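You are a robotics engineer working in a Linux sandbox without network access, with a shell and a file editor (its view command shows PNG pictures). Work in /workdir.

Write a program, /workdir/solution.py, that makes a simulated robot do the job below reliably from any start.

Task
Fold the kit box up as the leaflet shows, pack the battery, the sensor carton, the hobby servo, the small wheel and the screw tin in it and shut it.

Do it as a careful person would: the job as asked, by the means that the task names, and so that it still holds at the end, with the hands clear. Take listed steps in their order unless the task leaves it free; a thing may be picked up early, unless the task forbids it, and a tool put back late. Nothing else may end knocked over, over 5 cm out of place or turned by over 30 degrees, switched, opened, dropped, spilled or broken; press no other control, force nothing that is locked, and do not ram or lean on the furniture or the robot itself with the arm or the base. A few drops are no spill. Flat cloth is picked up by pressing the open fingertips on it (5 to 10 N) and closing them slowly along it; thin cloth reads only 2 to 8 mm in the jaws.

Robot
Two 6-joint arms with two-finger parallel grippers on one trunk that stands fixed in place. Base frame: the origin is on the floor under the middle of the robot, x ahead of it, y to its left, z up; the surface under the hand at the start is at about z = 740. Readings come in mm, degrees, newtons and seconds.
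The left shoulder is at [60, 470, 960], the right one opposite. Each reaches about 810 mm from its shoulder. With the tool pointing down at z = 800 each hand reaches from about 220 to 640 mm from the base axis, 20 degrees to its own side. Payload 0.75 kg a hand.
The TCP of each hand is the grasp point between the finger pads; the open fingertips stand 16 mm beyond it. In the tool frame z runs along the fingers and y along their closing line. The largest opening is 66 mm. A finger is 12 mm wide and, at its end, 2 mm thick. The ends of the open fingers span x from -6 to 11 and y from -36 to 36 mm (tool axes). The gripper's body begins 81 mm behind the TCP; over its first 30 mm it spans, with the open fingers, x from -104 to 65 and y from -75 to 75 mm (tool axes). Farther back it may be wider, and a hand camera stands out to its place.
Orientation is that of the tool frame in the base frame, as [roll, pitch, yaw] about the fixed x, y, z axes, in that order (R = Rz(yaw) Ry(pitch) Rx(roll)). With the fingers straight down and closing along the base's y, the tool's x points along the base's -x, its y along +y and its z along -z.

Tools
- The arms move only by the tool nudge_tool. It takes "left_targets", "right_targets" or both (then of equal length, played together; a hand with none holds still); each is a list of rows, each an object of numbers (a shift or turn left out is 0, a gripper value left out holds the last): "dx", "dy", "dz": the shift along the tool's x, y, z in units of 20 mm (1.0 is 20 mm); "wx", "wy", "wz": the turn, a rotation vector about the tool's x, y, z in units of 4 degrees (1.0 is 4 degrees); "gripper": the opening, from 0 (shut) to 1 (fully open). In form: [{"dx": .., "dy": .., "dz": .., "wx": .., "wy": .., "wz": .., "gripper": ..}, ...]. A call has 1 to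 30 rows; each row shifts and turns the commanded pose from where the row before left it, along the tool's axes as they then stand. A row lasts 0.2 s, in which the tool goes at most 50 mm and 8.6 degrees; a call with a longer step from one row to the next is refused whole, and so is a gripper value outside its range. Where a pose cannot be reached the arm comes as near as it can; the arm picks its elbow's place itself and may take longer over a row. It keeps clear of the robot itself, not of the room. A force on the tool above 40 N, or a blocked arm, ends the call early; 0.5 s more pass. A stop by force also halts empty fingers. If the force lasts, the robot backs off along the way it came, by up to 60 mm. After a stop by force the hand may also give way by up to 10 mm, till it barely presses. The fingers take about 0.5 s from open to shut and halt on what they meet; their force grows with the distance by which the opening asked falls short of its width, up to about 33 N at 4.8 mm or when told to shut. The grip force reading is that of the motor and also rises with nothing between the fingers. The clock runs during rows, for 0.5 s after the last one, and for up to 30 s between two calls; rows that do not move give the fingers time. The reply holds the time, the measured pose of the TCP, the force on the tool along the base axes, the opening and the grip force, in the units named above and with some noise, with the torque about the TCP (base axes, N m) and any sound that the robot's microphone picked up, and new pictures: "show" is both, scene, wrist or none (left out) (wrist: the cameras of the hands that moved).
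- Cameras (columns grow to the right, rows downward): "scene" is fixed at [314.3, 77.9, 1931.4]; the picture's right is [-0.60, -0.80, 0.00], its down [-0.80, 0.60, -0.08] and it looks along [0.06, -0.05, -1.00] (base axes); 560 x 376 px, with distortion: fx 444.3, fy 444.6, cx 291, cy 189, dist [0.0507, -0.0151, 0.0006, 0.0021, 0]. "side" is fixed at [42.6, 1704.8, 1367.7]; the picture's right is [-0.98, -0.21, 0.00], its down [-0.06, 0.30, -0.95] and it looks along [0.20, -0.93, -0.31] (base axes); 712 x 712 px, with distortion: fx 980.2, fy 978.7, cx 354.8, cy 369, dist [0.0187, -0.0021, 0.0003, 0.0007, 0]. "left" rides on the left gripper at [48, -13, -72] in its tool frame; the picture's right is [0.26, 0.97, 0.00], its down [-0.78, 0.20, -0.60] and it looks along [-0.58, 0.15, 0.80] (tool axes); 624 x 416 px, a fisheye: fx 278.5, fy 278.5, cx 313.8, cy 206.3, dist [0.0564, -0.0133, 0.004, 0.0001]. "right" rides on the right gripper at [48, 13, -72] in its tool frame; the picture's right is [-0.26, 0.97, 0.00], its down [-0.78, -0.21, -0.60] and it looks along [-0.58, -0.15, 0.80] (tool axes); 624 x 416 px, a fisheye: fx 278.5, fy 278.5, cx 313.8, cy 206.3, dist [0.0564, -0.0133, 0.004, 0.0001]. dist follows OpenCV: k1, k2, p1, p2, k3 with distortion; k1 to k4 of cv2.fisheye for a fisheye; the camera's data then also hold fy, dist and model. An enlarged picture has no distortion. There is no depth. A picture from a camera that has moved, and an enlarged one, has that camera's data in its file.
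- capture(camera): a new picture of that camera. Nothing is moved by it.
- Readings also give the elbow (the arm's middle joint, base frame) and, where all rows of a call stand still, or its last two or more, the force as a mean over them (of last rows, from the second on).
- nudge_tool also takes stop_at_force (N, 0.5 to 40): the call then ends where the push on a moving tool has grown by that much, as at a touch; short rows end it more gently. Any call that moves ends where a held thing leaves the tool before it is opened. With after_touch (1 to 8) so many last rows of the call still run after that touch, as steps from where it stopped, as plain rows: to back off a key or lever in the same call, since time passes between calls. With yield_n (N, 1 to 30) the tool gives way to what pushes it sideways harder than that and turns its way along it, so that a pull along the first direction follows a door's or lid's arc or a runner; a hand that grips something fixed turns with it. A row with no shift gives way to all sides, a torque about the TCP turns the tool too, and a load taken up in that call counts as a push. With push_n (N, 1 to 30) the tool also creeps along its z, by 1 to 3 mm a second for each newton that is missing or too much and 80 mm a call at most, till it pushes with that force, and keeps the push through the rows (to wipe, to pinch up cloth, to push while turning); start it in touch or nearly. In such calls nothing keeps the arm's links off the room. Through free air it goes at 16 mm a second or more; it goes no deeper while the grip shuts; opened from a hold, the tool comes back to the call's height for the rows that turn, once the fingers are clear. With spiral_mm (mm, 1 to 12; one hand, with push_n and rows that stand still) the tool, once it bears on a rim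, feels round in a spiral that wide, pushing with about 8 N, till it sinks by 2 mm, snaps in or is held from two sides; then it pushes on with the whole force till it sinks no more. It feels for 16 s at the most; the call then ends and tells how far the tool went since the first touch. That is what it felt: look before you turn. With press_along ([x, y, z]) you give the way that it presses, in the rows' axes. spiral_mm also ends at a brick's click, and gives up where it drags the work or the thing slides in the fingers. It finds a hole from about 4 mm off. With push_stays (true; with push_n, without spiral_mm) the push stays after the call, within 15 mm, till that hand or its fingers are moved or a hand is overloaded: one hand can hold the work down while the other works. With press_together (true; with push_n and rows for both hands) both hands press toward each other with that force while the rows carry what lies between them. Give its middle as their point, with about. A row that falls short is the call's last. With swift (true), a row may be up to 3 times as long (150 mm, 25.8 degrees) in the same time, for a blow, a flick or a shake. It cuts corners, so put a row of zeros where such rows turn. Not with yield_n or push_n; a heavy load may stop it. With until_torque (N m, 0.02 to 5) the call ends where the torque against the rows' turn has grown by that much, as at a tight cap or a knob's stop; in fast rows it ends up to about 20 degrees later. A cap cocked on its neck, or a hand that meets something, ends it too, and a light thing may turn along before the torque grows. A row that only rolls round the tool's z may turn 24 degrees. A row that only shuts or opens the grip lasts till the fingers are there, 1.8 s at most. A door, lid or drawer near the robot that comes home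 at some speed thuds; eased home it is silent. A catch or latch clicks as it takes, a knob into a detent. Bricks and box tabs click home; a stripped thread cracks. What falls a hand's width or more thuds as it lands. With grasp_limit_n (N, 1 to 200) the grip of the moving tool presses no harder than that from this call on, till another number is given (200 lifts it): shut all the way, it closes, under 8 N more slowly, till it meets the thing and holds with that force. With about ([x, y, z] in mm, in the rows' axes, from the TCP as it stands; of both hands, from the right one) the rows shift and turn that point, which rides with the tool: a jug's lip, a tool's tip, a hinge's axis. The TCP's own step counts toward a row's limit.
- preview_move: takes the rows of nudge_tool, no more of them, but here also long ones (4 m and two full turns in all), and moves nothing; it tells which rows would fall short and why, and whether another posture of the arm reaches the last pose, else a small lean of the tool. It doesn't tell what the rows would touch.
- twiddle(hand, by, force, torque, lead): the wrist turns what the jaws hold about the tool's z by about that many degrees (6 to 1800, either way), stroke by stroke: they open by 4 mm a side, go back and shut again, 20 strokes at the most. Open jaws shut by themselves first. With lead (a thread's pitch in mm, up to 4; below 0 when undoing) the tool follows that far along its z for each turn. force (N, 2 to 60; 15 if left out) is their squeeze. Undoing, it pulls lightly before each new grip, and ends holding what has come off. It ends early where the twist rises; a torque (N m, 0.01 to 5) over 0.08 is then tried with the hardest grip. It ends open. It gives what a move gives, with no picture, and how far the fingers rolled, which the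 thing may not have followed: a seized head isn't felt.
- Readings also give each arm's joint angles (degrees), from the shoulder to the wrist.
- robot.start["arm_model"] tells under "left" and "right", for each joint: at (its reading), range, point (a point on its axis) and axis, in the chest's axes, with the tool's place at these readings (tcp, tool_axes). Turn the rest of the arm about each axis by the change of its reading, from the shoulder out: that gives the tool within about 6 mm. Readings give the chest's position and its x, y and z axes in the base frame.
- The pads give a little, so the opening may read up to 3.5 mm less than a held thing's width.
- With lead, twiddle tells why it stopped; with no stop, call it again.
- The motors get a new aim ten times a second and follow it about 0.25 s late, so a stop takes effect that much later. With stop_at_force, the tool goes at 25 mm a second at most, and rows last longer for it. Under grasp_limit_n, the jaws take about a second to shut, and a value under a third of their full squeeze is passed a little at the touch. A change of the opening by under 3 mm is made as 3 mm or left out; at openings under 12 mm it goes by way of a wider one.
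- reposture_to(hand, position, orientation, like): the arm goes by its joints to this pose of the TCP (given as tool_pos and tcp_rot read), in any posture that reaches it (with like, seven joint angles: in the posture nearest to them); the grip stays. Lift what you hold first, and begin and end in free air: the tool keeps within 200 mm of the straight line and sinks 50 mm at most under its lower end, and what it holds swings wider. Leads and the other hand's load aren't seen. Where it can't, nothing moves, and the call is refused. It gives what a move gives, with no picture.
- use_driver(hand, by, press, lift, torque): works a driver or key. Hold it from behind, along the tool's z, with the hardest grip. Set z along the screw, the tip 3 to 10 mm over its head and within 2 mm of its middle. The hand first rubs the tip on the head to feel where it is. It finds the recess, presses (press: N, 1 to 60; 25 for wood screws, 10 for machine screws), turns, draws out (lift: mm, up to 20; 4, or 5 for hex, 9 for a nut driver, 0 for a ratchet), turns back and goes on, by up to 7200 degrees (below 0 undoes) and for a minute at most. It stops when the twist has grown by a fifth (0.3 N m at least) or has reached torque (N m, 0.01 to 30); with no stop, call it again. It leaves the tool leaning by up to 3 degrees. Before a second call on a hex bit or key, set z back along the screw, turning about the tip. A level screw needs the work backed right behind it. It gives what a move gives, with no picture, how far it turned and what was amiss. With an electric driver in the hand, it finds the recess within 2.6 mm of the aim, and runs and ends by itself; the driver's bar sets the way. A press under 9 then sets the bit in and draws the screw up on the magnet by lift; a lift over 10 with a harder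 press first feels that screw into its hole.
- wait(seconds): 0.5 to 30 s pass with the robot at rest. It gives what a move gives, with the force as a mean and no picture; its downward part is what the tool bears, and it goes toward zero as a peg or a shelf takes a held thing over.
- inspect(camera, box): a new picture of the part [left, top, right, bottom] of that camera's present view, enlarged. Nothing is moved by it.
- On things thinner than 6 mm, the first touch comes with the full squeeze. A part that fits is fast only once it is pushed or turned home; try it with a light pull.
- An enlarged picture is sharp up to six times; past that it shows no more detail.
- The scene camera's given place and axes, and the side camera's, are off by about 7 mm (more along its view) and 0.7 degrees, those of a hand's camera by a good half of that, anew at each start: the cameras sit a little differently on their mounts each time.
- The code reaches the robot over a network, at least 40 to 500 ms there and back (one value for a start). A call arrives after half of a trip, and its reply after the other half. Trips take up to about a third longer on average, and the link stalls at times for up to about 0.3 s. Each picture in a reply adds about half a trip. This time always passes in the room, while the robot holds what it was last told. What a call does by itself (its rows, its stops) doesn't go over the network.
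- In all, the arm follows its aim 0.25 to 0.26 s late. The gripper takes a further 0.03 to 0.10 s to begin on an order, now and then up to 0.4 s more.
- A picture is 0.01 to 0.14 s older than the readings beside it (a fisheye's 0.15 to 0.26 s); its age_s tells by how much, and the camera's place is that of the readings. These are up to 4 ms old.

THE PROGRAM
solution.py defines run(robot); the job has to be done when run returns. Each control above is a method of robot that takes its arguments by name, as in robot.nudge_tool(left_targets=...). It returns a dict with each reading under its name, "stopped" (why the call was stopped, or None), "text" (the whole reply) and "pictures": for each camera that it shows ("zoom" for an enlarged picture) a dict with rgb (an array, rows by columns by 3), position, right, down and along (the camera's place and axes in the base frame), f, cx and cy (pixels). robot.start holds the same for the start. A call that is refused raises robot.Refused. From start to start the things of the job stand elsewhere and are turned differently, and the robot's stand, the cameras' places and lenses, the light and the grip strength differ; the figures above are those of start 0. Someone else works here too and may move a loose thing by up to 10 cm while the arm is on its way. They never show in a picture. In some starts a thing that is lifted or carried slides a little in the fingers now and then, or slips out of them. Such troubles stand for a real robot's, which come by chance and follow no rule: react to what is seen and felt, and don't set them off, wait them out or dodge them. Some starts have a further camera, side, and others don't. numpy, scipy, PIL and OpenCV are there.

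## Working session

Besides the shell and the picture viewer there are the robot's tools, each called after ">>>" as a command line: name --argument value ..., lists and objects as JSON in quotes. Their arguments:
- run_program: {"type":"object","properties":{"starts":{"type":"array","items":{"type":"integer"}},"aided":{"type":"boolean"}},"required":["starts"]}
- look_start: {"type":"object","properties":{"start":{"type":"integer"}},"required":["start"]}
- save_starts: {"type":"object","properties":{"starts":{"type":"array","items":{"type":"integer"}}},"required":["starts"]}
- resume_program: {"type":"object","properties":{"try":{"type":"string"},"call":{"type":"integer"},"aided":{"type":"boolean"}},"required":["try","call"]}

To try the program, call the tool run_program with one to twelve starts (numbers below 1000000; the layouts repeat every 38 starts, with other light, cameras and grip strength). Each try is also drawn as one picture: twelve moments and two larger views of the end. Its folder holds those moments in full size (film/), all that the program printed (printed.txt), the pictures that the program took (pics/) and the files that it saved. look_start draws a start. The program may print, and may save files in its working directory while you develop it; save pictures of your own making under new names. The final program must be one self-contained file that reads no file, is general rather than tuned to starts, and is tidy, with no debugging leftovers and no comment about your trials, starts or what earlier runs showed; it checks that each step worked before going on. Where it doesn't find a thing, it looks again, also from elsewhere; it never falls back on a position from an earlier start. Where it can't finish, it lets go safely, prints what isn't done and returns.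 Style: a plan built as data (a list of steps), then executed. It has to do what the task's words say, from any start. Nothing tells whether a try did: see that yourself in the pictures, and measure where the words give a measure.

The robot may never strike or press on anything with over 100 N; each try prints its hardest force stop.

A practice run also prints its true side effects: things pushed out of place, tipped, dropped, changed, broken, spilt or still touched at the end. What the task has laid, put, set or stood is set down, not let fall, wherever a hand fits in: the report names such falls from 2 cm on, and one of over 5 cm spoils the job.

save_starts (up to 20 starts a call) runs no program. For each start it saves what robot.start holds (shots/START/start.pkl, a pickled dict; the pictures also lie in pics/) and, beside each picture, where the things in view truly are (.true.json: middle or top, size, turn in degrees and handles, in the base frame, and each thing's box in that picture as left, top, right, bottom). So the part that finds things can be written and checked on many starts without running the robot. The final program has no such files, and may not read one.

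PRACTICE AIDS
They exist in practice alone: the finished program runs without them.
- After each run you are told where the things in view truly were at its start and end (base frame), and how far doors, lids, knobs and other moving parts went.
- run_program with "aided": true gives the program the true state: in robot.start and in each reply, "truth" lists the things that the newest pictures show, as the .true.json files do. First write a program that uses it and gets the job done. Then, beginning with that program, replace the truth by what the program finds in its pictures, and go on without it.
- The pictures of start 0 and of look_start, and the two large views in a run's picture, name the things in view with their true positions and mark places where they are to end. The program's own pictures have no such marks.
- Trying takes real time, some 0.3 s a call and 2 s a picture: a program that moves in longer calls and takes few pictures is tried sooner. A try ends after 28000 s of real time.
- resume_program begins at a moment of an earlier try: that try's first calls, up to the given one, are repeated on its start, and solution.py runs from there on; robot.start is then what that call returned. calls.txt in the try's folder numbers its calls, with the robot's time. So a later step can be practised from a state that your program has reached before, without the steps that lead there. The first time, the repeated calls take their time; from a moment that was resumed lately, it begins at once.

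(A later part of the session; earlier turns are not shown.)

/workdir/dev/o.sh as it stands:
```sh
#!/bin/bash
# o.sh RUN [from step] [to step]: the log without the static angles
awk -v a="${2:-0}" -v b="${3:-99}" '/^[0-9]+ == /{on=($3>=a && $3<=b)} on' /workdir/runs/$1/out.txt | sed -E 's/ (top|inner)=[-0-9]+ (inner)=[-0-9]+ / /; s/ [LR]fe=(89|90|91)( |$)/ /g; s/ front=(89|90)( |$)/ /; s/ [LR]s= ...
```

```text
truly, at the start (base frame, mm): kit box middle [427.0, -110.0, 741.0], turned 27.0 degrees; battery middle [519.0, 293.0, 749.0], turned -134.0 degrees; kit box inside top [426.0, -109.0, 743.0], turned 27.0 degrees; sensor carton middle [442.0, 448.0, 750.0], turned 163.0 degrees; hobby servo middle [244.0, 313.0, 750.0], turned -58.0 degrees; small wheel middle [431.0, -508.0, 750.0], turned -90.0 degrees; screw tin middle [364.0, -365.0, 750.0], turned 83.0 degrees; kit box left side middle [321.0, -164.0, 741.0], turned to 0.0 degrees (shut 90.0, open 0.0); kit box left back ear middle [266.0, -54.0, 741.0], turned to 0.0 degrees (shut 90.0, open 0.0); kit box back wall middle [371.0, 0.0, 741.0], turned to -0.0 degrees (shut 90.0, open 0.0); kit box lid middle [318.0, 105.0, 741.0], turned to 0.0 degrees (shut 90.0, open 0.0); kit box lid flap middle [266.0, 206.0, 741.0], turned to 0.0 degrees (shut 90.0, open 0.0); kit box left front ear middle [377.0, -273.0, 741.0], turned to -0.0 degrees (shut 90.0, open 0.0); kit box right lid wing middle [412.0, 157.0, 741.0], turned to 0.0 degrees (shut 90.0, open 0.0); kit box front wall middle [482.0, -220.0, 741.0], turned to -0.0 degrees (shut 90.0, open 0.0); kit box left lid wing middle [220.0, 59.0, 741.0], turned to 0.0 degrees (shut 90.0, open 0.0)
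truly, at the end (base frame, mm): kit box middle [412.0, -34.0, 741.0], turned 1.0 degrees; battery middle [385.0, -27.0, 752.0], turned -178.0 degrees; kit box inside top [412.0, -32.0, 743.0], turned 1.0 degrees; sensor carton middle [447.0, 21.0, 753.0], turned 92.0 degrees; hobby servo middle [375.0, 23.0, 753.0], turned -180.0 degrees; small wheel middle [443.0, -71.0, 753.0], turned 7.0 degrees; screw tin middle [373.0, -80.0, 753.0], turned 154.0 degrees; kit box wall top middle [414.0, -127.0, 795.0], turned to 86.1 degrees (shut 90.0, open 0.0); kit box front wall middle [414.0, -131.0, 768.0], turned to 89.5 degrees (shut 90.0, open 0.0); kit box inner wall middle [414.0, -124.0, 769.0], turned to 93.2 degrees (shut 90.0, open 0.0); kit box lid flap middle [414.0, -119.0, 766.0], turned to 85.5 degrees (shut 90.0, open 0.0); kit box left front ear middle [352.0, -129.0, 768.0], turned to 89.6 degrees (shut 90.0, open 0.0); kit box right front ear middle [476.0, -126.0, 767.0], turned to 89.6 degrees (shut 90.0, open 0.0); kit box lid middle [412.0, -27.0, 791.0], turned to 94.3 degrees (shut 90.0, open 0.0); kit box left lid wing middle [329.0, -32.0, 770.0], turned to 99.8 degrees (shut 90.0, open 0.0); kit box left side middle [321.0, -36.0, 768.0], turned to 89.9 degrees (shut 90.0, open 0.0)
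truly, parts that move: kit box left side turns from 90 (shut) to 0 (open) degrees: 0 at the start, 0 to 159.3 on the way, 89.9 at the end; kit box left back ear turns from 90 (shut) to 0 (open) degrees: 0 at the start, -73.2 to 161.3 on the way, 89.5 at the end; kit box back wall turns from 90 (shut) to 0 (open) degrees: -0 at the start, -0.2 to 90.5 on the way, 87.8 at the end; kit box lid turns from 90 (shut) to 0 (open) degrees: 0 at the start, -2.8 to 94.3 on the way, 94.3 at the end; kit box lid flap turns from 90 (shut) to 0 (open) degrees: 0 at the start, 0 to 124.4 on the way, 85.5 at the end; kit box left front ear turns from 90 (shut) to 0 (open) degrees: -0 at the start, -73.2 to 153.4 on the way, 89.6 at the end; kit box right lid wing turns from 90 (shut) to 0 (open) degrees: 0 at the start, 0 to 171.5 on the way, 101.1 at the end; kit box front wall turns from 90 (shut) to 0 (open) degrees: -0 at the start, -0.2 to 90.5 on the way, 89.5 at the end

start 93: the program ran to its end; ended at 925 s after 272 calls; force stops 1, the hardest at 42 N; side effects: none; picture: runs/083_start93/film.png
truly, at the start (base frame, mm): kit box middle [425.0, 171.0, 741.0], turned 173.0 degrees; battery middle [368.0, 614.0, 749.0], turned 97.0 degrees; kit box inside top [425.0, 169.0, 743.0], turned 173.0 degrees; sensor carton middle [344.0, 503.0, 750.0], turned -133.0 degrees; hobby servo middle [578.0, 409.0, 750.0], turned -4.0 degrees; small wheel middle [288.0, -301.0, 750.0], turned 94.0 degrees; screw tin middle [559.0, -276.0, 750.0], turned -140.0 degrees; kit box right back ear middle [293.0, 63.0, 741.0], turned to 0.0 degrees (shut 90.0, open 0.0); kit box right lid wing middle [289.0, -60.0, 741.0], turned to 0.0 degrees (shut 90.0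, open 0.0); kit box back wall middle [410.0, 48.0, 741.0], turned to -0.0 degrees (shut 90.0, open 0.0); kit box lid middle [396.0, -69.0, 741.0], turned to 0.0 degrees (shut 90.0, open 0.0); kit box right side middle [307.0, 185.0, 741.0], turned to 0.0 degrees (shut 90.0, open 0.0); kit box lid flap middle [383.0, -181.0, 741.0], turned to 0.0 degrees (shut 90.0, open 0.0); kit box inner wall middle [446.0, 352.0, 741.0], turned to -0.0 degrees (shut 90.0, open 0.0); kit box wall top middle [443.0, 323.0, 741.0], turned to -0.0 degrees (shut 90.0, open 0.0); kit box left lid wing middle [503.0, -85.0, 741.0], turned to 0.0 degrees (shut 90.0, open 0.0)
truly, at the end (base frame, mm): kit box middle [416.0, 38.0, 741.0], turned 179.0 degrees; battery middle [384.0, 34.0, 752.0], turned -1.0 degrees; kit box inside top [416.0, 36.0, 743.0], turned 179.0 degrees; sensor carton middle [451.0, 84.0, 753.0], turned 89.0 degrees; hobby servo middle [379.0, 85.0, 753.0], turned 0.0 degrees; small wheel middle [446.0, -12.0, 753.0], turned 134.0 degrees; screw tin middle [379.0, -22.0, 753.0], turned -67.0 degrees; kit box wall top middle [418.0, 132.0, 795.0], turned to 82.3 degrees (shut 90.0, open 0.0); kit box front wall middle [418.0, 135.0, 768.0], turned to 89.5 degrees (shut 90.0, open 0.0); kit box inner wall middle [418.0, 128.0, 769.0], turned to 96.9 degrees (shut 90.0, open 0.0); kit box lid flap middle [418.0, 123.0, 767.0], turned to 86.0 degrees (shut 90.0, open 0.0); kit box right front ear middle [356.0, 133.0, 768.0], turned to 89.6 degrees (shut 90.0, open 0.0); kit box left front ear middle [480.0, 130.0, 768.0], turned to 89.6 degrees (shut 90.0, open 0.0); kit box lid middle [416.0, 31.0, 792.0], turned to 93.9 degrees (shut 90.0, open 0.0); kit box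 right lid wing middle [331.0, 36.0, 771.0], turned to 96.7 degrees (shut 90.0, open 0.0); kit box right side middle [325.0, 40.0, 768.0], turned to 90.4 degrees (shut 90.0, open 0.0)
truly, parts that move: kit box right back ear turns from 90 (shut) to 0 (open) degrees: 0 at the start, -69.4 to 155.9 on the way, 89.5 at the end; kit box right lid wing turns from 90 (shut) to 0 (open) degrees: 0 at the start, 0 to 163.7 on the way, 96.7 at the end; kit box back wall turns from 90 (shut) to 0 (open) degrees: -0 at the start, -0.9 to 90.5 on the way, 87.8 at the end; kit box lid turns from 90 (shut) to 0 (open) degrees: 0 at the start, -2.7 to 93.9 on the way, 93.9 at the end; kit box right side turns from 90 (shut) to 0 (open) degrees: 0 at the start, 0 to 158.2 on the way, 90.4 at the end; kit box lid flap turns from 90 (shut) to 0 (open) degrees: 0 at the start, 0 to 119.1 on the way, 86 at the end; kit box inner wall turns from 90 (shut) to 0 (open) degrees: -0 at the start, -0 to 99.7 on the way, 96.9 at the end; kit box wall top turns from 90 (shut) to 0 (open) degrees: -0 at the start, -0.1 to 96.2 on the way, 82.3 at the end
Trouble trying to fold up the near side: stopped in row 14 (left hand): the force on the tool passed its limit at 42 N (the readings are from after the stop); the commanded pose is now the measured one

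start 76: the program ran to its end; ended at 902 s after 267 calls; force stops 0; side effects: none; picture: runs/083_start76/film.png
truly, at the start (base frame, mm): kit box middle [410.0, 48.0, 741.0], turned 179.0 degrees; battery middle [540.0, 304.0, 749.0], turned 128.0 degrees; kit box inside top [410.0, 46.0, 743.0], turned 179.0 degrees; sensor carton middle [483.0, 406.0, 750.0], turned -41.0 degrees; hobby servo middle [301.0, 436.0, 750.0], turned 20.0 degrees; small wheel middle [341.0, -412.0, 750.0], turned 125.0 degrees; screw tin middle [435.0, -381.0, 750.0], turned 57.0 degrees; kit box right back ear middle [289.0, -72.0, 741.0], turned to 0.0 degrees (shut 90.0, open 0.0); kit box right side middle [292.0, 51.0, 741.0], turned to 0.0 degrees (shut 90.0, open 0.0); kit box back wall middle [407.0, -76.0, 741.0], turned to -0.0 degrees (shut 90.0, open 0.0); kit box right lid wing middle [296.0, -194.0, 741.0], turned to 0.0 degrees (shut 90.0, open 0.0); kit box lid middle [404.0, -194.0, 741.0], turned to 0.0 degrees (shut 90.0, open 0.0); kit box wall top middle [414.0, 201.0, 741.0], turned to -0.0 degrees (shut 90.0, open 0.0); kit box front wall middle [413.0, 171.0, 741.0], turned to -0.0 degrees (shut 90.0, open 0.0); kit box inner wall middle [415.0, 230.0, 741.0], turned to -0.0 degrees (shut 90.0, open 0.0); kit box right front ear middle [295.0, 173.0, 741.0], turned to -0.0 degrees (shut 90.0, open 0.0)
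truly, at the end (base frame, mm): kit box middle [413.0, 41.0, 741.0], turned 179.0 degrees; battery middle [384.0, 37.0, 752.0], turned 179.0 degrees; kit box inside top [413.0, 39.0, 743.0], turned 179.0 degrees; sensor carton middle [450.0, 82.0, 753.0], turned -92.0 degrees; hobby servo middle [375.0, 88.0, 753.0], turned 0.0 degrees; small wheel middle [444.0, -12.0, 753.0], turned -156.0 degrees; screw tin middle [373.0, -16.0, 753.0], turned 73.0 degrees; kit box wall top middle [415.0, 134.0, 795.0], turned to 81.7 degrees (shut 90.0, open 0.0); kit box front wall middle [415.0, 137.0, 768.0], turned to 89.5 degrees (shut 90.0, open 0.0); kit box inner wall middle [415.0, 130.0, 769.0], turned to 97.4 degrees (shut 90.0, open 0.0); kit box lid flap middle [415.0, 126.0, 767.0], turned to 85.9 degrees (shut 90.0, open 0.0); kit box right front ear middle [353.0, 135.0, 768.0], turned to 89.6 degrees (shut 90.0, open 0.0); kit box left front ear middle [476.0, 133.0, 767.0], turned to 89.6 degrees (shut 90.0, open 0.0); kit box lid middle [413.0, 34.0, 792.0], turned to 94.0 degrees (shut 90.0, open 0.0); kit box right lid wing middle [329.0, 38.0, 771.0], turned to 96.8 degrees (shut 90.0, open 0.0); kit box right side middle [322.0, 42.0, 768.0], turned to 90.8 degrees (shut 90.0, open 0.0)
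truly, parts that move: kit box right back ear turns from 90 (shut) to 0 (open) degrees: 0 at the start, -71.6 to 158.1 on the way, 89.5 at the end; kit box right side turns from 90 (shut) to 0 (open) degrees: 0 at the start, 0 to 158.8 on the way, 90.8 at the end; kit box back wall turns from 90 (shut) to 0 (open) degrees: -0 at the start, -0.2 to 90.5 on the way, 87.8 at the end; kit box right lid wing turns from 90 (shut) to 0 (open) degrees: 0 at the start, 0 to 164.7 on the way, 96.8 at the end; kit box lid turns from 90 (shut) to 0 (open) degrees: 0 at the start, -2.9 to 94 on the way, 94 at the end; kit box wall top turns from 90 (shut) to 0 (open) degrees: -0 at the start, -0.1 to 96.2 on the way, 81.7 at the end; kit box front wall turns from 90 (shut) to 0 (open) degrees: -0 at the start, -0.2 to 90.5 on the way, 89.5 at the end; kit box inner wall turns from 90 (shut) to 0 (open) degrees: -0 at the start, -0 to 110.1 on the way, 97.4 at the end

start 77: the program ran to its end; ended at 1243 s after 356 calls; force stops 0; side effects: none; picture: runs/083_start77/film.png
truly, at the start (base frame, mm): kit box middle [373.0, 34.0, 741.0], turned 168.0 degrees; battery middle [309.0, 475.0, 749.0], turned -81.0 degrees; kit box inside top [372.0, 32.0, 743.0], turned 168.0 degrees; sensor carton middle [578.0, 318.0, 750.0], turned 172.0 degrees; hobby servo middle [338.0, 389.0, 750.0], turned -110.0 degrees; small wheel middle [364.0, -425.0, 750.0], turned -38.0 degrees; screw tin middle [546.0, -292.0, 750.0], turned 117.0 degrees; kit box inner wall middle [411.0, 212.0, 741.0], turned to -0.0 degrees (shut 90.0, open 0.0); kit box wall top middle [404.0, 184.0, 741.0], turned to -0.0 degrees (shut 90.0, open 0.0); kit box front wall middle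 [398.0, 154.0, 741.0], turned to -0.0 degrees (shut 90.0, open 0.0); kit box right front ear middle [283.0, 178.0, 741.0], turned to -0.0 degrees (shut 90.0, open 0.0); kit box right back ear middle [232.0, -62.0, 741.0], turned to 0.0 degrees (shut 90.0, open 0.0); kit box back wall middle [347.0, -87.0, 741.0], turned to -0.0 degrees (shut 90.0, open 0.0); kit box left front ear middle [514.0, 129.0, 741.0], turned to -0.0 degrees (shut 90.0, open 0.0); kit box right side middle [257.0, 58.0, 741.0], turned to 0.0 degrees (shut 90.0, open 0.0); kit box right lid wing middle [216.0, -183.0, 741.0], turned to 0.0 degrees (shut 90.0, open 0.0)
truly, at the end (base frame, mm): kit box middle [409.0, 36.0, 741.0], turned 179.0 degrees; battery middle [377.0, 33.0, 752.0], turned -1.0 degrees; kit box inside top [409.0, 35.0, 743.0], turned 179.0 degrees; sensor carton middle [442.0, 80.0, 753.0], turned 90.0 degrees; hobby servo middle [369.0, 86.0, 753.0], turned 179.0 degrees; small wheel middle [443.0, -19.0, 753.0], turned 43.0 degrees; screw tin middle [374.0, -27.0, 753.0], turned -168.0 degrees; kit box right front ear middle [348.0, 131.0, 767.0], turned to 89.6 degrees (shut 90.0, open 0.0); kit box back wall middle [408.0, -61.0, 768.0], turned to 87.6 degrees (shut 90.0, open 0.0); kit box right back ear middle [346.0, -56.0, 767.0], turned to 90.1 degrees (shut 90.0, open 0.0); kit box wall top middle [410.0, 130.0, 795.0], turned to 82.7 degrees (shut 90.0, open 0.0); kit box right lid wing middle [325.0, 34.0, 776.0], turned to 98.2 degrees (shut 90.0, open 0.0); kit box right side middle [318.0, 37.0, 768.0], turned to 91.2 degrees (shut 90.0, open 0.0); kit box left back ear middle [470.0, -58.0, 768.0], turned to 89.6 degrees (shut 90.0, open 0.0); kit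 box lid flap middle [410.0, 122.0, 778.0], turned to 88.7 degrees (shut 90.0, open 0.0); kit box front wall middle [410.0, 133.0, 768.0], turned to 89.5 degrees (shut 90.0, open 0.0)
truly, parts that move: kit box inner wall turns from 90 (shut) to 0 (open) degrees: -0 at the start, -0 to 99.7 on the way, 96.5 at the end; kit box wall top turns from 90 (shut) to 0 (open) degrees: -0 at the start, -0.1 to 96.1 on the way, 82.7 at the end; kit box front wall turns from 90 (shut) to 0 (open) degrees: -0 at the start, -0.1 to 90.5 on the way, 89.5 at the end; kit box right front ear turns from 90 (shut) to 0 (open) degrees: -0 at the start, -71.4 to 152.1 on the way, 89.6 at the end; kit box right back ear turns from 90 (shut) to 0 (open) degrees: 0 at the start, -71.4 to 158.3 on the way, 90.1 at the end; kit box back wall turns from 90 (shut) to 0 (open) degrees: -0 at the start, -0.2 to 90.5 on the way, 87.6 at the end; kit box left front ear turns from 90 (shut) to 0 (open) degrees: -0 at the start, -76.6 to 149.8 on the way, 89.6 at the end; kit box right side turns from 90 (shut) to 0 (open) degrees: 0 at the start, 0 to 158.8 on the way, 91.2 at the end
Trouble trying to pack the small wheel: stopped in row 8 (right hand): the held thing left the tool; the commanded pose is now the measured one
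Trouble trying to shut the lid: the lid does not stay down
Trouble trying to shut the lid: the lid is not where the hand should hold it
Trouble trying to shut the lid: the box is not where it was
Trouble trying to shut the lid: the box is not where it was

start 79: the program ran to its end; ended at 1075 s after 281 calls; force stops 0; side effects: none; picture: runs/083_start79/film.png
truly, at the start (base frame, mm): kit box middle [486.0, 12.0, 741.0], turned -167.0 degrees; battery middle [362.0, 390.0, 749.0], turned 179.0 degrees; kit box inside top [487.0, 10.0, 743.0], turned -167.0 degrees; sensor carton middle [636.0, 255.0, 750.0], turned 59.0 degrees; hobby servo middle [553.0, 316.0, 750.0], turned 107.0 degrees; small wheel middle [549.0, -454.0, 750.0], turned 15.0 degrees; screw tin middle [426.0, -387.0, 750.0], turned -75.0 degrees; kit box inner wall middle [444.0, 189.0, 741.0], turned to -0.0 degrees (shut 90.0, open 0.0); kit box wall top middle [451.0, 161.0, 741.0], turned to -0.0 degrees (shut 90.0, open 0.0); kit box right front ear middle [343.0, 104.0, 741.0], turned to -0.0 degrees (shut 90.0, open 0.0); kit box front wall middle [458.0, 132.0, 741.0], turned to -0.0 degrees (shut 90.0, open 0.0); kit box right side middle [371.0, -16.0, 741.0], turned to 0.0 degrees (shut 90.0, open 0.0); kit box left front ear middle [573.0, 158.0, 741.0], turned to -0.0 degrees (shut 90.0, open 0.0); kit box right back ear middle [400.0, -135.0, 741.0], turned to 0.0 degrees (shut 90.0, open 0.0); kit box left side middle [601.0, 39.0, 741.0], turned to 0.0 degrees (shut 90.0, open 0.0); kit box back wall middle [515.0, -108.0, 741.0], turned to -0.0 degrees (shut 90.0, open 0.0)
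truly, at the end (base frame, mm): kit box middle [417.0, 43.0, 741.0], turned 179.0 degrees; battery middle [388.0, 41.0, 752.0], turned 178.0 degrees; kit box inside top [417.0, 41.0, 743.0], turned 179.0 degrees; sensor carton middle [452.0, 91.0, 753.0], turned -90.0 degrees; hobby servo middle [379.0, 97.0, 753.0], turned 0.0 degrees; small wheel middle [448.0, -9.0, 753.0], turned 102.0 degrees; screw tin middle [379.0, -15.0, 753.0], turned -28.0 degrees; kit box wall top middle [419.0, 136.0, 795.0], turned to 84.7 degrees (shut 90.0, open 0.0); kit box front wall middle [419.0, 140.0, 768.0], turned to 89.5 degrees (shut 90.0, open 0.0); kit box inner wall middle [419.0, 132.0, 769.0], turned to 94.5 degrees (shut 90.0, open 0.0); kit box lid flap middle [419.0, 128.0, 767.0], turned to 86.1 degrees (shut 90.0, open 0.0); kit box right front ear middle [357.0, 138.0, 767.0], turned to 89.6 degrees (shut 90.0, open 0.0); kit box left front ear middle [480.0, 135.0, 767.0], turned to 89.6 degrees (shut 90.0, open 0.0); kit box lid middle [416.0, 36.0, 792.0], turned to 93.8 degrees (shut 90.0, open 0.0); kit box right lid wing middle [332.0, 41.0, 771.0], turned to 96.6 degrees (shut 90.0, open 0.0); kit box right side middle [326.0, 45.0, 768.0], turned to 91.2 degrees (shut 90.0, open 0.0)
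truly, parts that move: kit box inner wall turns from 90 (shut) to 0 (open) degrees: -0 at the start, -0 to 106.2 on the way, 94.5 at the end; kit box wall top turns from 90 (shut) to 0 (open) degrees: -0 at the start, -0.2 to 95.7 on the way, 84.7 at the end; kit box right front ear turns from 90 (shut) to 0 (open) degrees: -0 at the start, -72.9 to 152.6 on the way, 89.6 at the end; kit box front wall turns from 90 (shut) to 0 (open) degrees: -0 at the start, -0.1 to 90.5 on the way, 89.5 at the end; kit box right side turns from 90 (shut) to 0 (open) degrees: 0 at the start, 0 to 159.2 on the way, 91.2 at the end; kit box left front ear turns from 90 (shut) to 0 (open) degrees: -0 at the start, -75.2 to 151.3 on the way, 89.6 at the end; kit box right back ear turns from 90 (shut) to 0 (open) degrees: 0 at the start, -72.9 to 157.7 on the way, 91.1 at the end; kit box left side turns from 90 (shut) to 0 (open) degrees: 0 at the start, 0 to 160 on the way, 91.2 at the end

start 81: the program ran to its end; ended at 1044 s after 281 calls; force stops 0; side effects: none; picture: runs/083_start81/film.png
truly, at the start (base frame, mm): kit box middle [346.0, 77.0, 741.0], turned 158.0 degrees; battery middle [372.0, 367.0, 749.0], turned -161.0 degrees; kit box inside top [345.0, 75.0, 743.0], turned 158.0 degrees; sensor carton middle [466.0, 323.0, 750.0], turned -7.0 degrees; hobby servo middle [284.0, 376.0, 750.0], turned 99.0 degrees; small wheel middle [291.0, -413.0, 750.0], turned -26.0 degrees; screw tin middle [449.0, -484.0, 750.0], turned 152.0 degrees; kit box left lid wing middle [357.0, -190.0, 741.0], turned to 0.0 degrees (shut 90.0, open 0.0); kit box left back ear middle [411.0, -80.0, 741.0], turned to 0.0 degrees (shut 90.0, open 0.0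); kit box lid middle [257.0, -148.0, 741.0], turned to 0.0 degrees (shut 90.0, open 0.0); kit box back wall middle [301.0, -38.0, 741.0], turned to -0.0 degrees (shut 90.0, open 0.0); kit box left side middle [456.0, 34.0, 741.0], turned to 0.0 degrees (shut 90.0, open 0.0); kit box front wall middle [391.0, 192.0, 741.0], turned to -0.0 degrees (shut 90.0, open 0.0); kit box right front ear middle [281.0, 234.0, 741.0], turned to -0.0 degrees (shut 90.0, open 0.0); kit box right side middle [236.0, 120.0, 741.0], turned to 0.0 degrees (shut 90.0, open 0.0); kit box wall top middle [402.0, 219.0, 741.0], turned to -0.0 degrees (shut 90.0, open 0.0)
truly, at the end (base frame, mm): kit box middle [421.0, 28.0, 741.0], turned 178.0 degrees; battery middle [390.0, 23.0, 752.0], turned 177.0 degrees; kit box inside top [421.0, 26.0, 743.0], turned 178.0 degrees; sensor carton middle [457.0, 68.0, 753.0], turned -92.0 degrees; hobby servo middle [383.0, 76.0, 753.0], turned -2.0 degrees; small wheel middle [456.0, -24.0, 753.0], turned 48.0 degrees; screw tin middle [388.0, -29.0, 753.0], turned -119.0 degrees; kit box wall top middle [425.0, 121.0, 795.0], turned to 81.8 degrees (shut 90.0, open 0.0); kit box front wall middle [425.0, 124.0, 768.0], turned to 89.5 degrees (shut 90.0, open 0.0); kit box inner wall middle [424.0, 117.0, 769.0], turned to 97.4 degrees (shut 90.0, open 0.0); kit box lid flap middle [424.0, 114.0, 767.0], turned to 88.4 degrees (shut 90.0, open 0.0); kit box left front ear middle [487.0, 118.0, 768.0], turned to 89.6 degrees (shut 90.0, open 0.0); kit box right front ear middle [363.0, 123.0, 767.0], turned to 89.6 degrees (shut 90.0, open 0.0); kit box lid middle [421.0, 22.0, 792.0], turned to 91.8 degrees (shut 90.0, open 0.0); kit box left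 lid wing middle [506.0, 22.0, 771.0], turned to 95.5 degrees (shut 90.0, open 0.0); kit box right lid wing middle [335.0, 29.0, 771.0], turned to 93.8 degrees (shut 90.0, open 0.0)
truly, parts that move: kit box left lid wing turns from 90 (shut) to 0 (open) degrees: 0 at the start, 0 to 163.9 on the way, 95.5 at the end; kit box left back ear turns from 90 (shut) to 0 (open) degrees: 0 at the start, -75.9 to 157.8 on the way, 89.6 at the end; kit box lid turns from 90 (shut) to 0 (open) degrees: 0 at the start, -2.9 to 91.8 on the way, 91.8 at the end; kit box back wall turns from 90 (shut) to 0 (open) degrees: -0 at the start, -0.2 to 90.5 on the way, 89.7 at the end; kit box left side turns from 90 (shut) to 0 (open) degrees: 0 at the start, 0 to 160.2 on the way, 88.9 at the end; kit box front wall turns from 90 (shut) to 0 (open) degrees: -0 at the start, -0.2 to 90.5 on the way, 89.5 at the end; kit box right front ear turns from 90 (shut) to 0 (open) degrees: -0 at the start, -71.4 to 149.9 on the way, 89.6 at the end; kit box right side turns from 90 (shut) to 0 (open) degrees: 0 at the start, 0 to 158.8 on the way, 91.1 at the end
Trouble trying to shut the lid: the lid does not stay down
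Trouble trying to shut the lid: a panel cannot be made out
Trouble trying to shut the lid: a panel cannot be made out
Trouble trying to shut the lid: a panel cannot be made out
```

```bash
cd /workdir; python3 dev/sum.py 083 | sed -E 's/.*(20@)/\1/' ; for s in 77 81 92; do echo == $s; dev/o.sh 083_start$s 20 21; done
```

```text
20@227: 2/-3 11/-6 47/25 gap104:64(64) miss[-11 14  2] gap54:78(?) 100/79 DONE t=897
20@226: 1/-0 9/-4 45/29 gap94:67(67) gap55:77(?) 103/77 DONE t=896
20@251: 1/-1 10/-1 46/27 gap103:65(65) miss[11 16 2] gap56:78(?) 100/79 DONE t=1035
20@277: 2/-2 10/-5 ERR[1 -7 -1] 46/29 gap104:64(64) miss[11 13 4] gap55:78(?) 106/74 DONE t=1180
20@230: 1/-0 10/-5 46/25 gap108:63(63) miss[13 15 3] gap53:78(?) 89/89 DONE t=902
20@278: 2/-2 11/-5 46/27 gap94:67(67) miss[11 15 5] gap55:78(?) 71/4 <<313 the lid does not stay down>> 87/3 gap62:76(91) gap64:75(91) gap63:75(91) gap64:75(91) <<339 the lid is not where the hand should hold it>> SHARE0.34 75(88!)/17 <<348 the box is not where it was>> SHARE0.36 75(88!)/15 <<355 the box is not where it was>> <<356 GAVE UP shut the lid>>
20@245: 1/-0 4/9 45/28 gap90:68(68) miss[10 11 4] gap54:78(?) 101/79 DONE t=1075
20@216: 1/-0 8/-3 41/33 gap99:66(66) miss[10 16 3] gap55:78(?) 75/2 <<252 the lid does not stay down>> ERR[5 -6 0] 76/2 <<262 a panel cannot be made out>> ERR[4 -6 0] 76/2 <<271 a panel cannot be made out>> 75/2 <<280 a panel cannot be made out>> <<281 GAVE UP shut the lid>>
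20@279: -0/1 9/-4 47/27 gap95:67(67) miss[9 12 4] gap54:78(?) 101/79 DONE t=1156
20@230: 1/-1 10/2 48/26 gap96:67(67) gap54:78(?) 100/79 DONE t=968
20@270: 1/-1 12/-6 48/27 gap81:70(70) miss[9 -1 17] <<298 the flap does not go behind the front wall>> 83/88 gap54:78(94) 101/78 DONE t=1133
20@236: 3/-3 6/4 46/27 gap106:64(64) miss[13 13 3] gap54:78(?) 102/78 DONE t=925
== 77
278 == 20 shut the lid t=934
279,280 look r [398.2 23.3 179.3] err [-4.8 -1.7 -0.7] share 0.78/2 s224 back=2(?) lid=-2(-0) | flap=66 Rbe=92 Rw=98 Lw=102
281 look l [401. 23.2 179.2] err [-2. -1.8 -0.8] share 0.79/1 | 
283 miss [2. -1.9 1.5] l [2 -91 59] F[2 -4 30] w0 | r [2 381 188] F[1 0 0] w66
284 miss [1.2 -0.9 -1.2] l [2 -91 59] F[2 -3 29] w0 | r [1 331 22] F[-1 -1 2] w2
288,289 look r [399.8 22.3 179.4] err [-3.2 -2.7 -0.6] share 0.75/2 s224 back=11(?) lid=-5(?) | flap=66 Rbe=92 Lbe=90
292 miss [-0.1 0.6 -0.2] l [0 -92 59] F[-1 -1 27] w0 | r [0 -34 148] F[1 4 1] w0
295,296 look r [397.8 21.2 179.4] err [-5.2 -3.8 -0.6] share 0.65/18 s177 back=46(?) lid=27(?) | flap=66 Rbe=92 Rw=98 Lbe=90
299 miss [2.4 -0.8 -1.1] l [-2 -94 58] F[-3 -1 26] w0 | r [2 78 68] F[3 4 3] w65
301 miss [2.6 -0.2 -1.4] l [2 -136 84] F[-3 1 -1] w0 | r [3 72 61] F[1 3 1] w62
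302 look l [402.6 21.8 179.5] err [-0.4 -3.2 -0.5] share 0.73/1 | 
303 GAP 94 lid=67(67)
305 miss [11.1 14.6 5.4] l [11 -51 69] F[-1 -2 3] w44 | r [7 68 60] F[1 5 2] w63
307 miss [3.3 0.2 -0.1] l [3 -76 58] F[3 -2 1] w55 | r [12 60 62] F[1 2 1] w63
310 look l [406.5 32.4 178.9] err [-2.5 -3.6 -0.1] share 0.79/1 | 
311 GAP 55 lid=78(?)
312,313 look r [406.9 36.3 178.8] err [-2.1 0.3 -0.2] share 0.70/2 s55 back=71(?) lid=4(91) | lid=91 flap=88 Rw=98 
313 TROUBLE the lid does not stay down ['shut']
313 at l [4 -185 51] F[0 0 2] w66 | r [1 385 189] F[-1 0 2] w66
314 peek trouble lid=91 flap=88 Rw=98 
318 found again [406.9 36.3 178.8]
319,320 look r [405.9 36.2 178.6] err [-3.1 0.2 -0.4] share 0.72/2 s52 back=87(88) lid=3(91) | top=83 back=88 lid=91 flap=88 Rbe=92 Rw=98 Lbe=90 Lw=101
322 look l [406.6 33.4 178.5] err [-2.4 -2.6 -0.5] share 0.62/9 | 
324 miss [1.4 -1.8 1.8] l [1 -91 60] F[3 -3 27] w0 | r [-1 378 188] F[1 0 0] w66
326 miss [5.4 -2.5 -1.2] l [1 -91 59] F[-1 -2 26] w0 | r [5 76 68] F[1 1 1] w66
328 miss [5.4 -1.8 -1.6] l [0 -135 83] F[-3 1 -1] w0 | r [5 70 61] F[2 2 2] w63
329 look l [408.2 33.3 178.5] err [-0.8 -2.7 -0.5] share 0.69/1 | 
330 GAP 62 lid=76(91)
331 miss [5.1 -1.8 -4.2] l [0 -190 51] F[-1 1 1] w66 | r [7 70 66] F[-1 -1 -1] w63
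332 look l [408.1 33.7 178.8] err [-0.9 -2.3 -0.2] share 0.72/1 | 
333 GAP 64 lid=75(91)
334 miss [5.1 -2. -4.4] l [0 -188 51] F[0 0 1] w66 | r [7 70 74] F[-1 -1 -2] w63
335 look l [408.2 33. 178.8] err [-0.8 -3. -0.2] share 0.70/1 | 
336 GAP 63 lid=75(91)
337 miss [7. -2.9 -4.8] l [2 -190 50] F[0 0 1] w66 | r [9 69 81] F[-1 0 -1] w63
338 look l [408.6 33. 178.7] err [-0.4 -3. -0.3] share 0.75/1 | 
339 GAP 64 lid=75(91)
339 TROUBLE the lid is not where the hand should hold it ['shut', 'lower_lid']
339 at l [0 -191 50] F[-1 0 2] w66 | r [8 68 85] F[-1 -1 -2] w63
340 peek trouble back=88 lid=91 flap=89 Rbe=90 Lbe=90
345 found again [408.6 33. 178.7]
346,347,348 look r [405.5 37.4 179.4] err [-3.5 1.4 0.4] share 0.34/36 s49 back=75(88) lid=17(91) | top=83 back=88 lid=91 flap=89 Rbe=90 Rw=98 Lbe=90 Lw=101
348 TROUBLE the box is not where it was ['shut', 'gauge_lid', 'look', 'look']
348 at l [263 -193 289] F[-1 0 0] w66 | r [35 382 240] F[1 0 0] w66
349 peek trouble top=83 back=88 flap=89 Rbe=90 Rw=98 Lbe=90
352 found again [408.6 33. 178.7]
353,354,355 look r [406.9 36.6 179. ] err [-2.1 0.6 -0. ] share 0.36/36 s48 back=75(88) lid=15(91) | top=83 back=88 lid=91 flap=89 Rbe=90 Rw=98 Lbe=90 Lw=101
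355 TROUBLE the box is not where it was ['shut', 'gauge_lid', 'look', 'look']
355 at l [263 -189 292] F[0 -1 0] w66 | r [38 382 241] F[0 1 2] w66
356 peek trouble top=83 back=88 flap=89 Rbe=90 Rw=98 Lbe=90
356 GAVE UP shut the lid
== 81
216 == 20 shut the lid t=761
217,218 look r [412.6 14.8 177.8] err [-1.4 -2.2 -0.2] share 0.76/2 s208 back=1(?) lid=-0(-0) | flap=66 Rbe=90 Rw=94 Lw=96
219 look l [413.9 17.8 178.2] err [-0.1 0.8 0.2] share 0.77/1 | 
221 miss [2.1 0.2 2.3] l [2 -89 60] F[3 -4 32] w0 | r [3 379 190] F[-1 0 1] w66
222 miss [1.3 -3.1 0.1] l [2 -89 60] F[1 -2 31] w0 | r [1 329 24] F[-1 -1 2] w2
226,227 look r [414.1 14.5 178. ] err [-0.9 -2.5 0. ] share 0.76/2 s229 back=8(?) lid=-3(?) | flap=66 Rbe=90 Lbe=91
230 miss [0.8 -0.9 0.9] l [2 -92 60] F[-1 0 28] w0 | r [1 -38 151] F[3 4 0] w0
233,234,235 look r [414.6 13.7 177.8] err [-0.4 -3.3 -0.2] share 0.72/36 s230 back=41(?) lid=33(?) | flap=65 Rbe=90 Rw=94 Lbe=91
237 miss [3.1 -2.2 -2. ] l [3 -92 60] F[-1 -1 28] w0 | r [3 76 67] F[2 3 1] w66
239 miss [3. -1.5 -2. ] l [0 -135 83] F[-3 1 -1] w0 | r [3 70 60] F[2 5 3] w62
240 look l [413.5 17.6 178.4] err [-1.5 0.6 0.4] share 0.76/1 | 
241 GAP 99 lid=66(66)
243 miss [10.3 16.1 3.2] l [10 -49 67] F[-2 -2 3] w44 | r [3 68 60] F[1 3 2] w63
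245 miss [1.4 2.6 -2.1] l [1 -74 56] F[3 -3 1] w56 | r [8 61 62] F[2 2 1] w63
248 look l [417.7 28.1 178.2] err [-3.3 0.1 0.2] share 0.76/1 | 
249 GAP 55 lid=78(?)
250,251,252 look r [420. 25.2 178.1] err [-1. -2.8 0.1] share 0.67/4 s12 back=75(?) lid=2(92) | lid=92 flap=88 Rw=94 
252 TROUBLE the lid does not stay down ['shut']
252 at l [5 -192 48] F[0 0 0] w66 | r [36 378 240] F[-1 0 1] w66
253 peek trouble lid=92 flap=88 Rw=94 
259 found again [419.8 28.3 177.9]
260,261,262 look r [423.7 22.9 177.8] err [2.7 -5.1 -0.2] share 0.64/36 s-21 back=76(?) lid=2(92) | lid=92 flap=88 Rw=94 Lw=96
262 TROUBLE a panel cannot be made out ['shut', 'gauge_lid', 'look', 'look']
262 at l [-2 -147 221] F[1 0 0] w66 | r [35 382 240] F[-1 0 1] w66
263 peek trouble lid=92 flap=88 Rw=94 Lw=96
268 found again [419.9 28.4 178. ]
269,270,271 look r [422.5 23.7 177.7] err [1.5 -4.3 -0.3] share 0.67/20 s0 back=76(?) lid=2(92) | lid=92 flap=88 Rw=94 Lw=96
271 TROUBLE a panel cannot be made out ['shut', 'gauge_lid', 'look', 'look']
271 at l [0 -149 221] F[2 0 0] w66 | r [35 381 240] F[-1 0 1] w66
272 peek trouble lid=92 flap=88 Rw=94 Lw=96
277 found again [419.6 28.3 178. ]
278,279,280 look r [423.3 24.4 178. ] err [2.3 -3.6 -0. ] share 0.67/20 s-22 back=75(?) lid=2(92) | lid=92 flap=88 Rw=94 Lw=96
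280 TROUBLE a panel cannot be made out ['shut', 'gauge_lid', 'look', 'look']
280 at l [-2 -150 221] F[2 -1 0] w66 | r [37 381 240] F[0 0 1] w66
281 peek trouble lid=92 flap=88 Rw=94 Lw=96
281 GAVE UP shut the lid
== 92
270 == 20 shut the lid t=924
271,272 look l [403.6 -15. 0.9] err [-4.4 -1. -0.1] share 0.75/2 s263 back=1(?) lid=-1(?) | flap=67 Rbe=86 Lbe=93
273,274 look r [403.7 -12.1 0.7] err [-4.3 1.9 -0.3] share 0.57/18 | 
276 miss [-1.3 1.3 1.9] l [-2 381 184] F[0 -1 0] w66 | r [-1 -88 60] F[0 -1 26] w0
277 miss [-2.8 -2. -5.6] l [-3 330 18] F[1 -1 1] w2 | r [-1 -88 60] F[0 0 28] w0
281,282 look l [404.3 -11.4 0.6] err [-3.7 2.6 -0.4] share 0.82/2 s251 back=12(?) lid=-6(?) | flap=67 Rbe=87 Lbe=93
285 miss [-0.4 -1.2 -4.1] l [0 -35 143] F[-3 4 0] w0 | r [-2 -88 60] F[2 0 27] w0
288,289,290 look l [404.7 -9. 1. ] err [-3.3 5. -0. ] share 0.66/20 s278 back=48(?) lid=27(?) | flap=66 Rbe=88 Lbe=93 Lw=97
292 miss [-4.4 -1.9 -5.2] l [-4 77 64] F[-3 4 2] w66 | r [-3 -91 60] F[2 -1 25] w0
294 miss [-3.7 -1.5 -4.9] l [-4 70 57] F[-2 4 3] w63 | r [-1 -134 83] F[3 1 -2] w0
295 look r [405.8 -12.5 0.5] err [-2.2 1.5 -0.5] share 0.61/9 | 
296 GAP 81 lid=70(70)
298 miss [9.4 -0.6 17.2] l [-2 74 53] F[-2 12 6] w63 | r [9 -66 81] F[-6 -21 28] w44
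298 TROUBLE the flap does not go behind the front wall ['shut', 'tuck']
298 at l [-2 74 53] F[-2 12 6] w63 | r [9 -66 81] F[-6 -21 28] w44
299 peek trouble front=91 back=87 lid=80 flap=84 Rbe=90 Lbe=90
306 found again [402.9 -1.9 -2.5]
307,308,309 look l [401.8 -6.1 -2.9] err [-4.2 -1.1 -0.9] share 0.68/20 s502 back=83(?) lid=88(85) | lid=85 flap=92 Rw=102 Lw=96
311 miss [-1.5 0. -2.8] l [-37 383 237] F[0 0 1] w66 | r [-2 -76 55] F[0 1 2] w56
314 look r [403.3 -4.1 -3.1] err [-2.7 0.9 -1.1] share 0.81/1 | 
315 GAP 54 lid=78(94)
316,317 look l [403. -6. -2.7] err [-3. -1. -0.7] share 0.66/2 s206 back=101(?) lid=78(94) | lid=94 flap=86 Lw=96
318 peek trouble lid=94 flap=86 Lw=96
319 DONE t=1133
```

```bash
cd /workdir && wc -l src/*.py && cat dev/build.sh
```

```text
    63 src/a_geom.py
   288 src/b_arm.py
   193 src/c_cam.py
   212 src/d_box.py
   205 src/e_track.py
   131 src/f_items.py
   309 src/g_paths.py
   779 src/h_job.py
  2180 total
#!/bin/bash
# usage: build.sh [RESUME ck path or -] [LAST step] [extra files]   (dev build);  build.sh final
cd /workdir
if [ "$1" = final ]; then cat src/[a-h]_*.py > solution.py
else r=${1:--}; { cat src/[a-h]_*.py dev/harness.py "${@:3}"; [ "$r" = - ] && echo "RESUME = None" || echo "RESUME = '$r'"; echo "LAST = ${2:-99}"; } > solution.py; fi
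python3 -m py_compile solution.py
```

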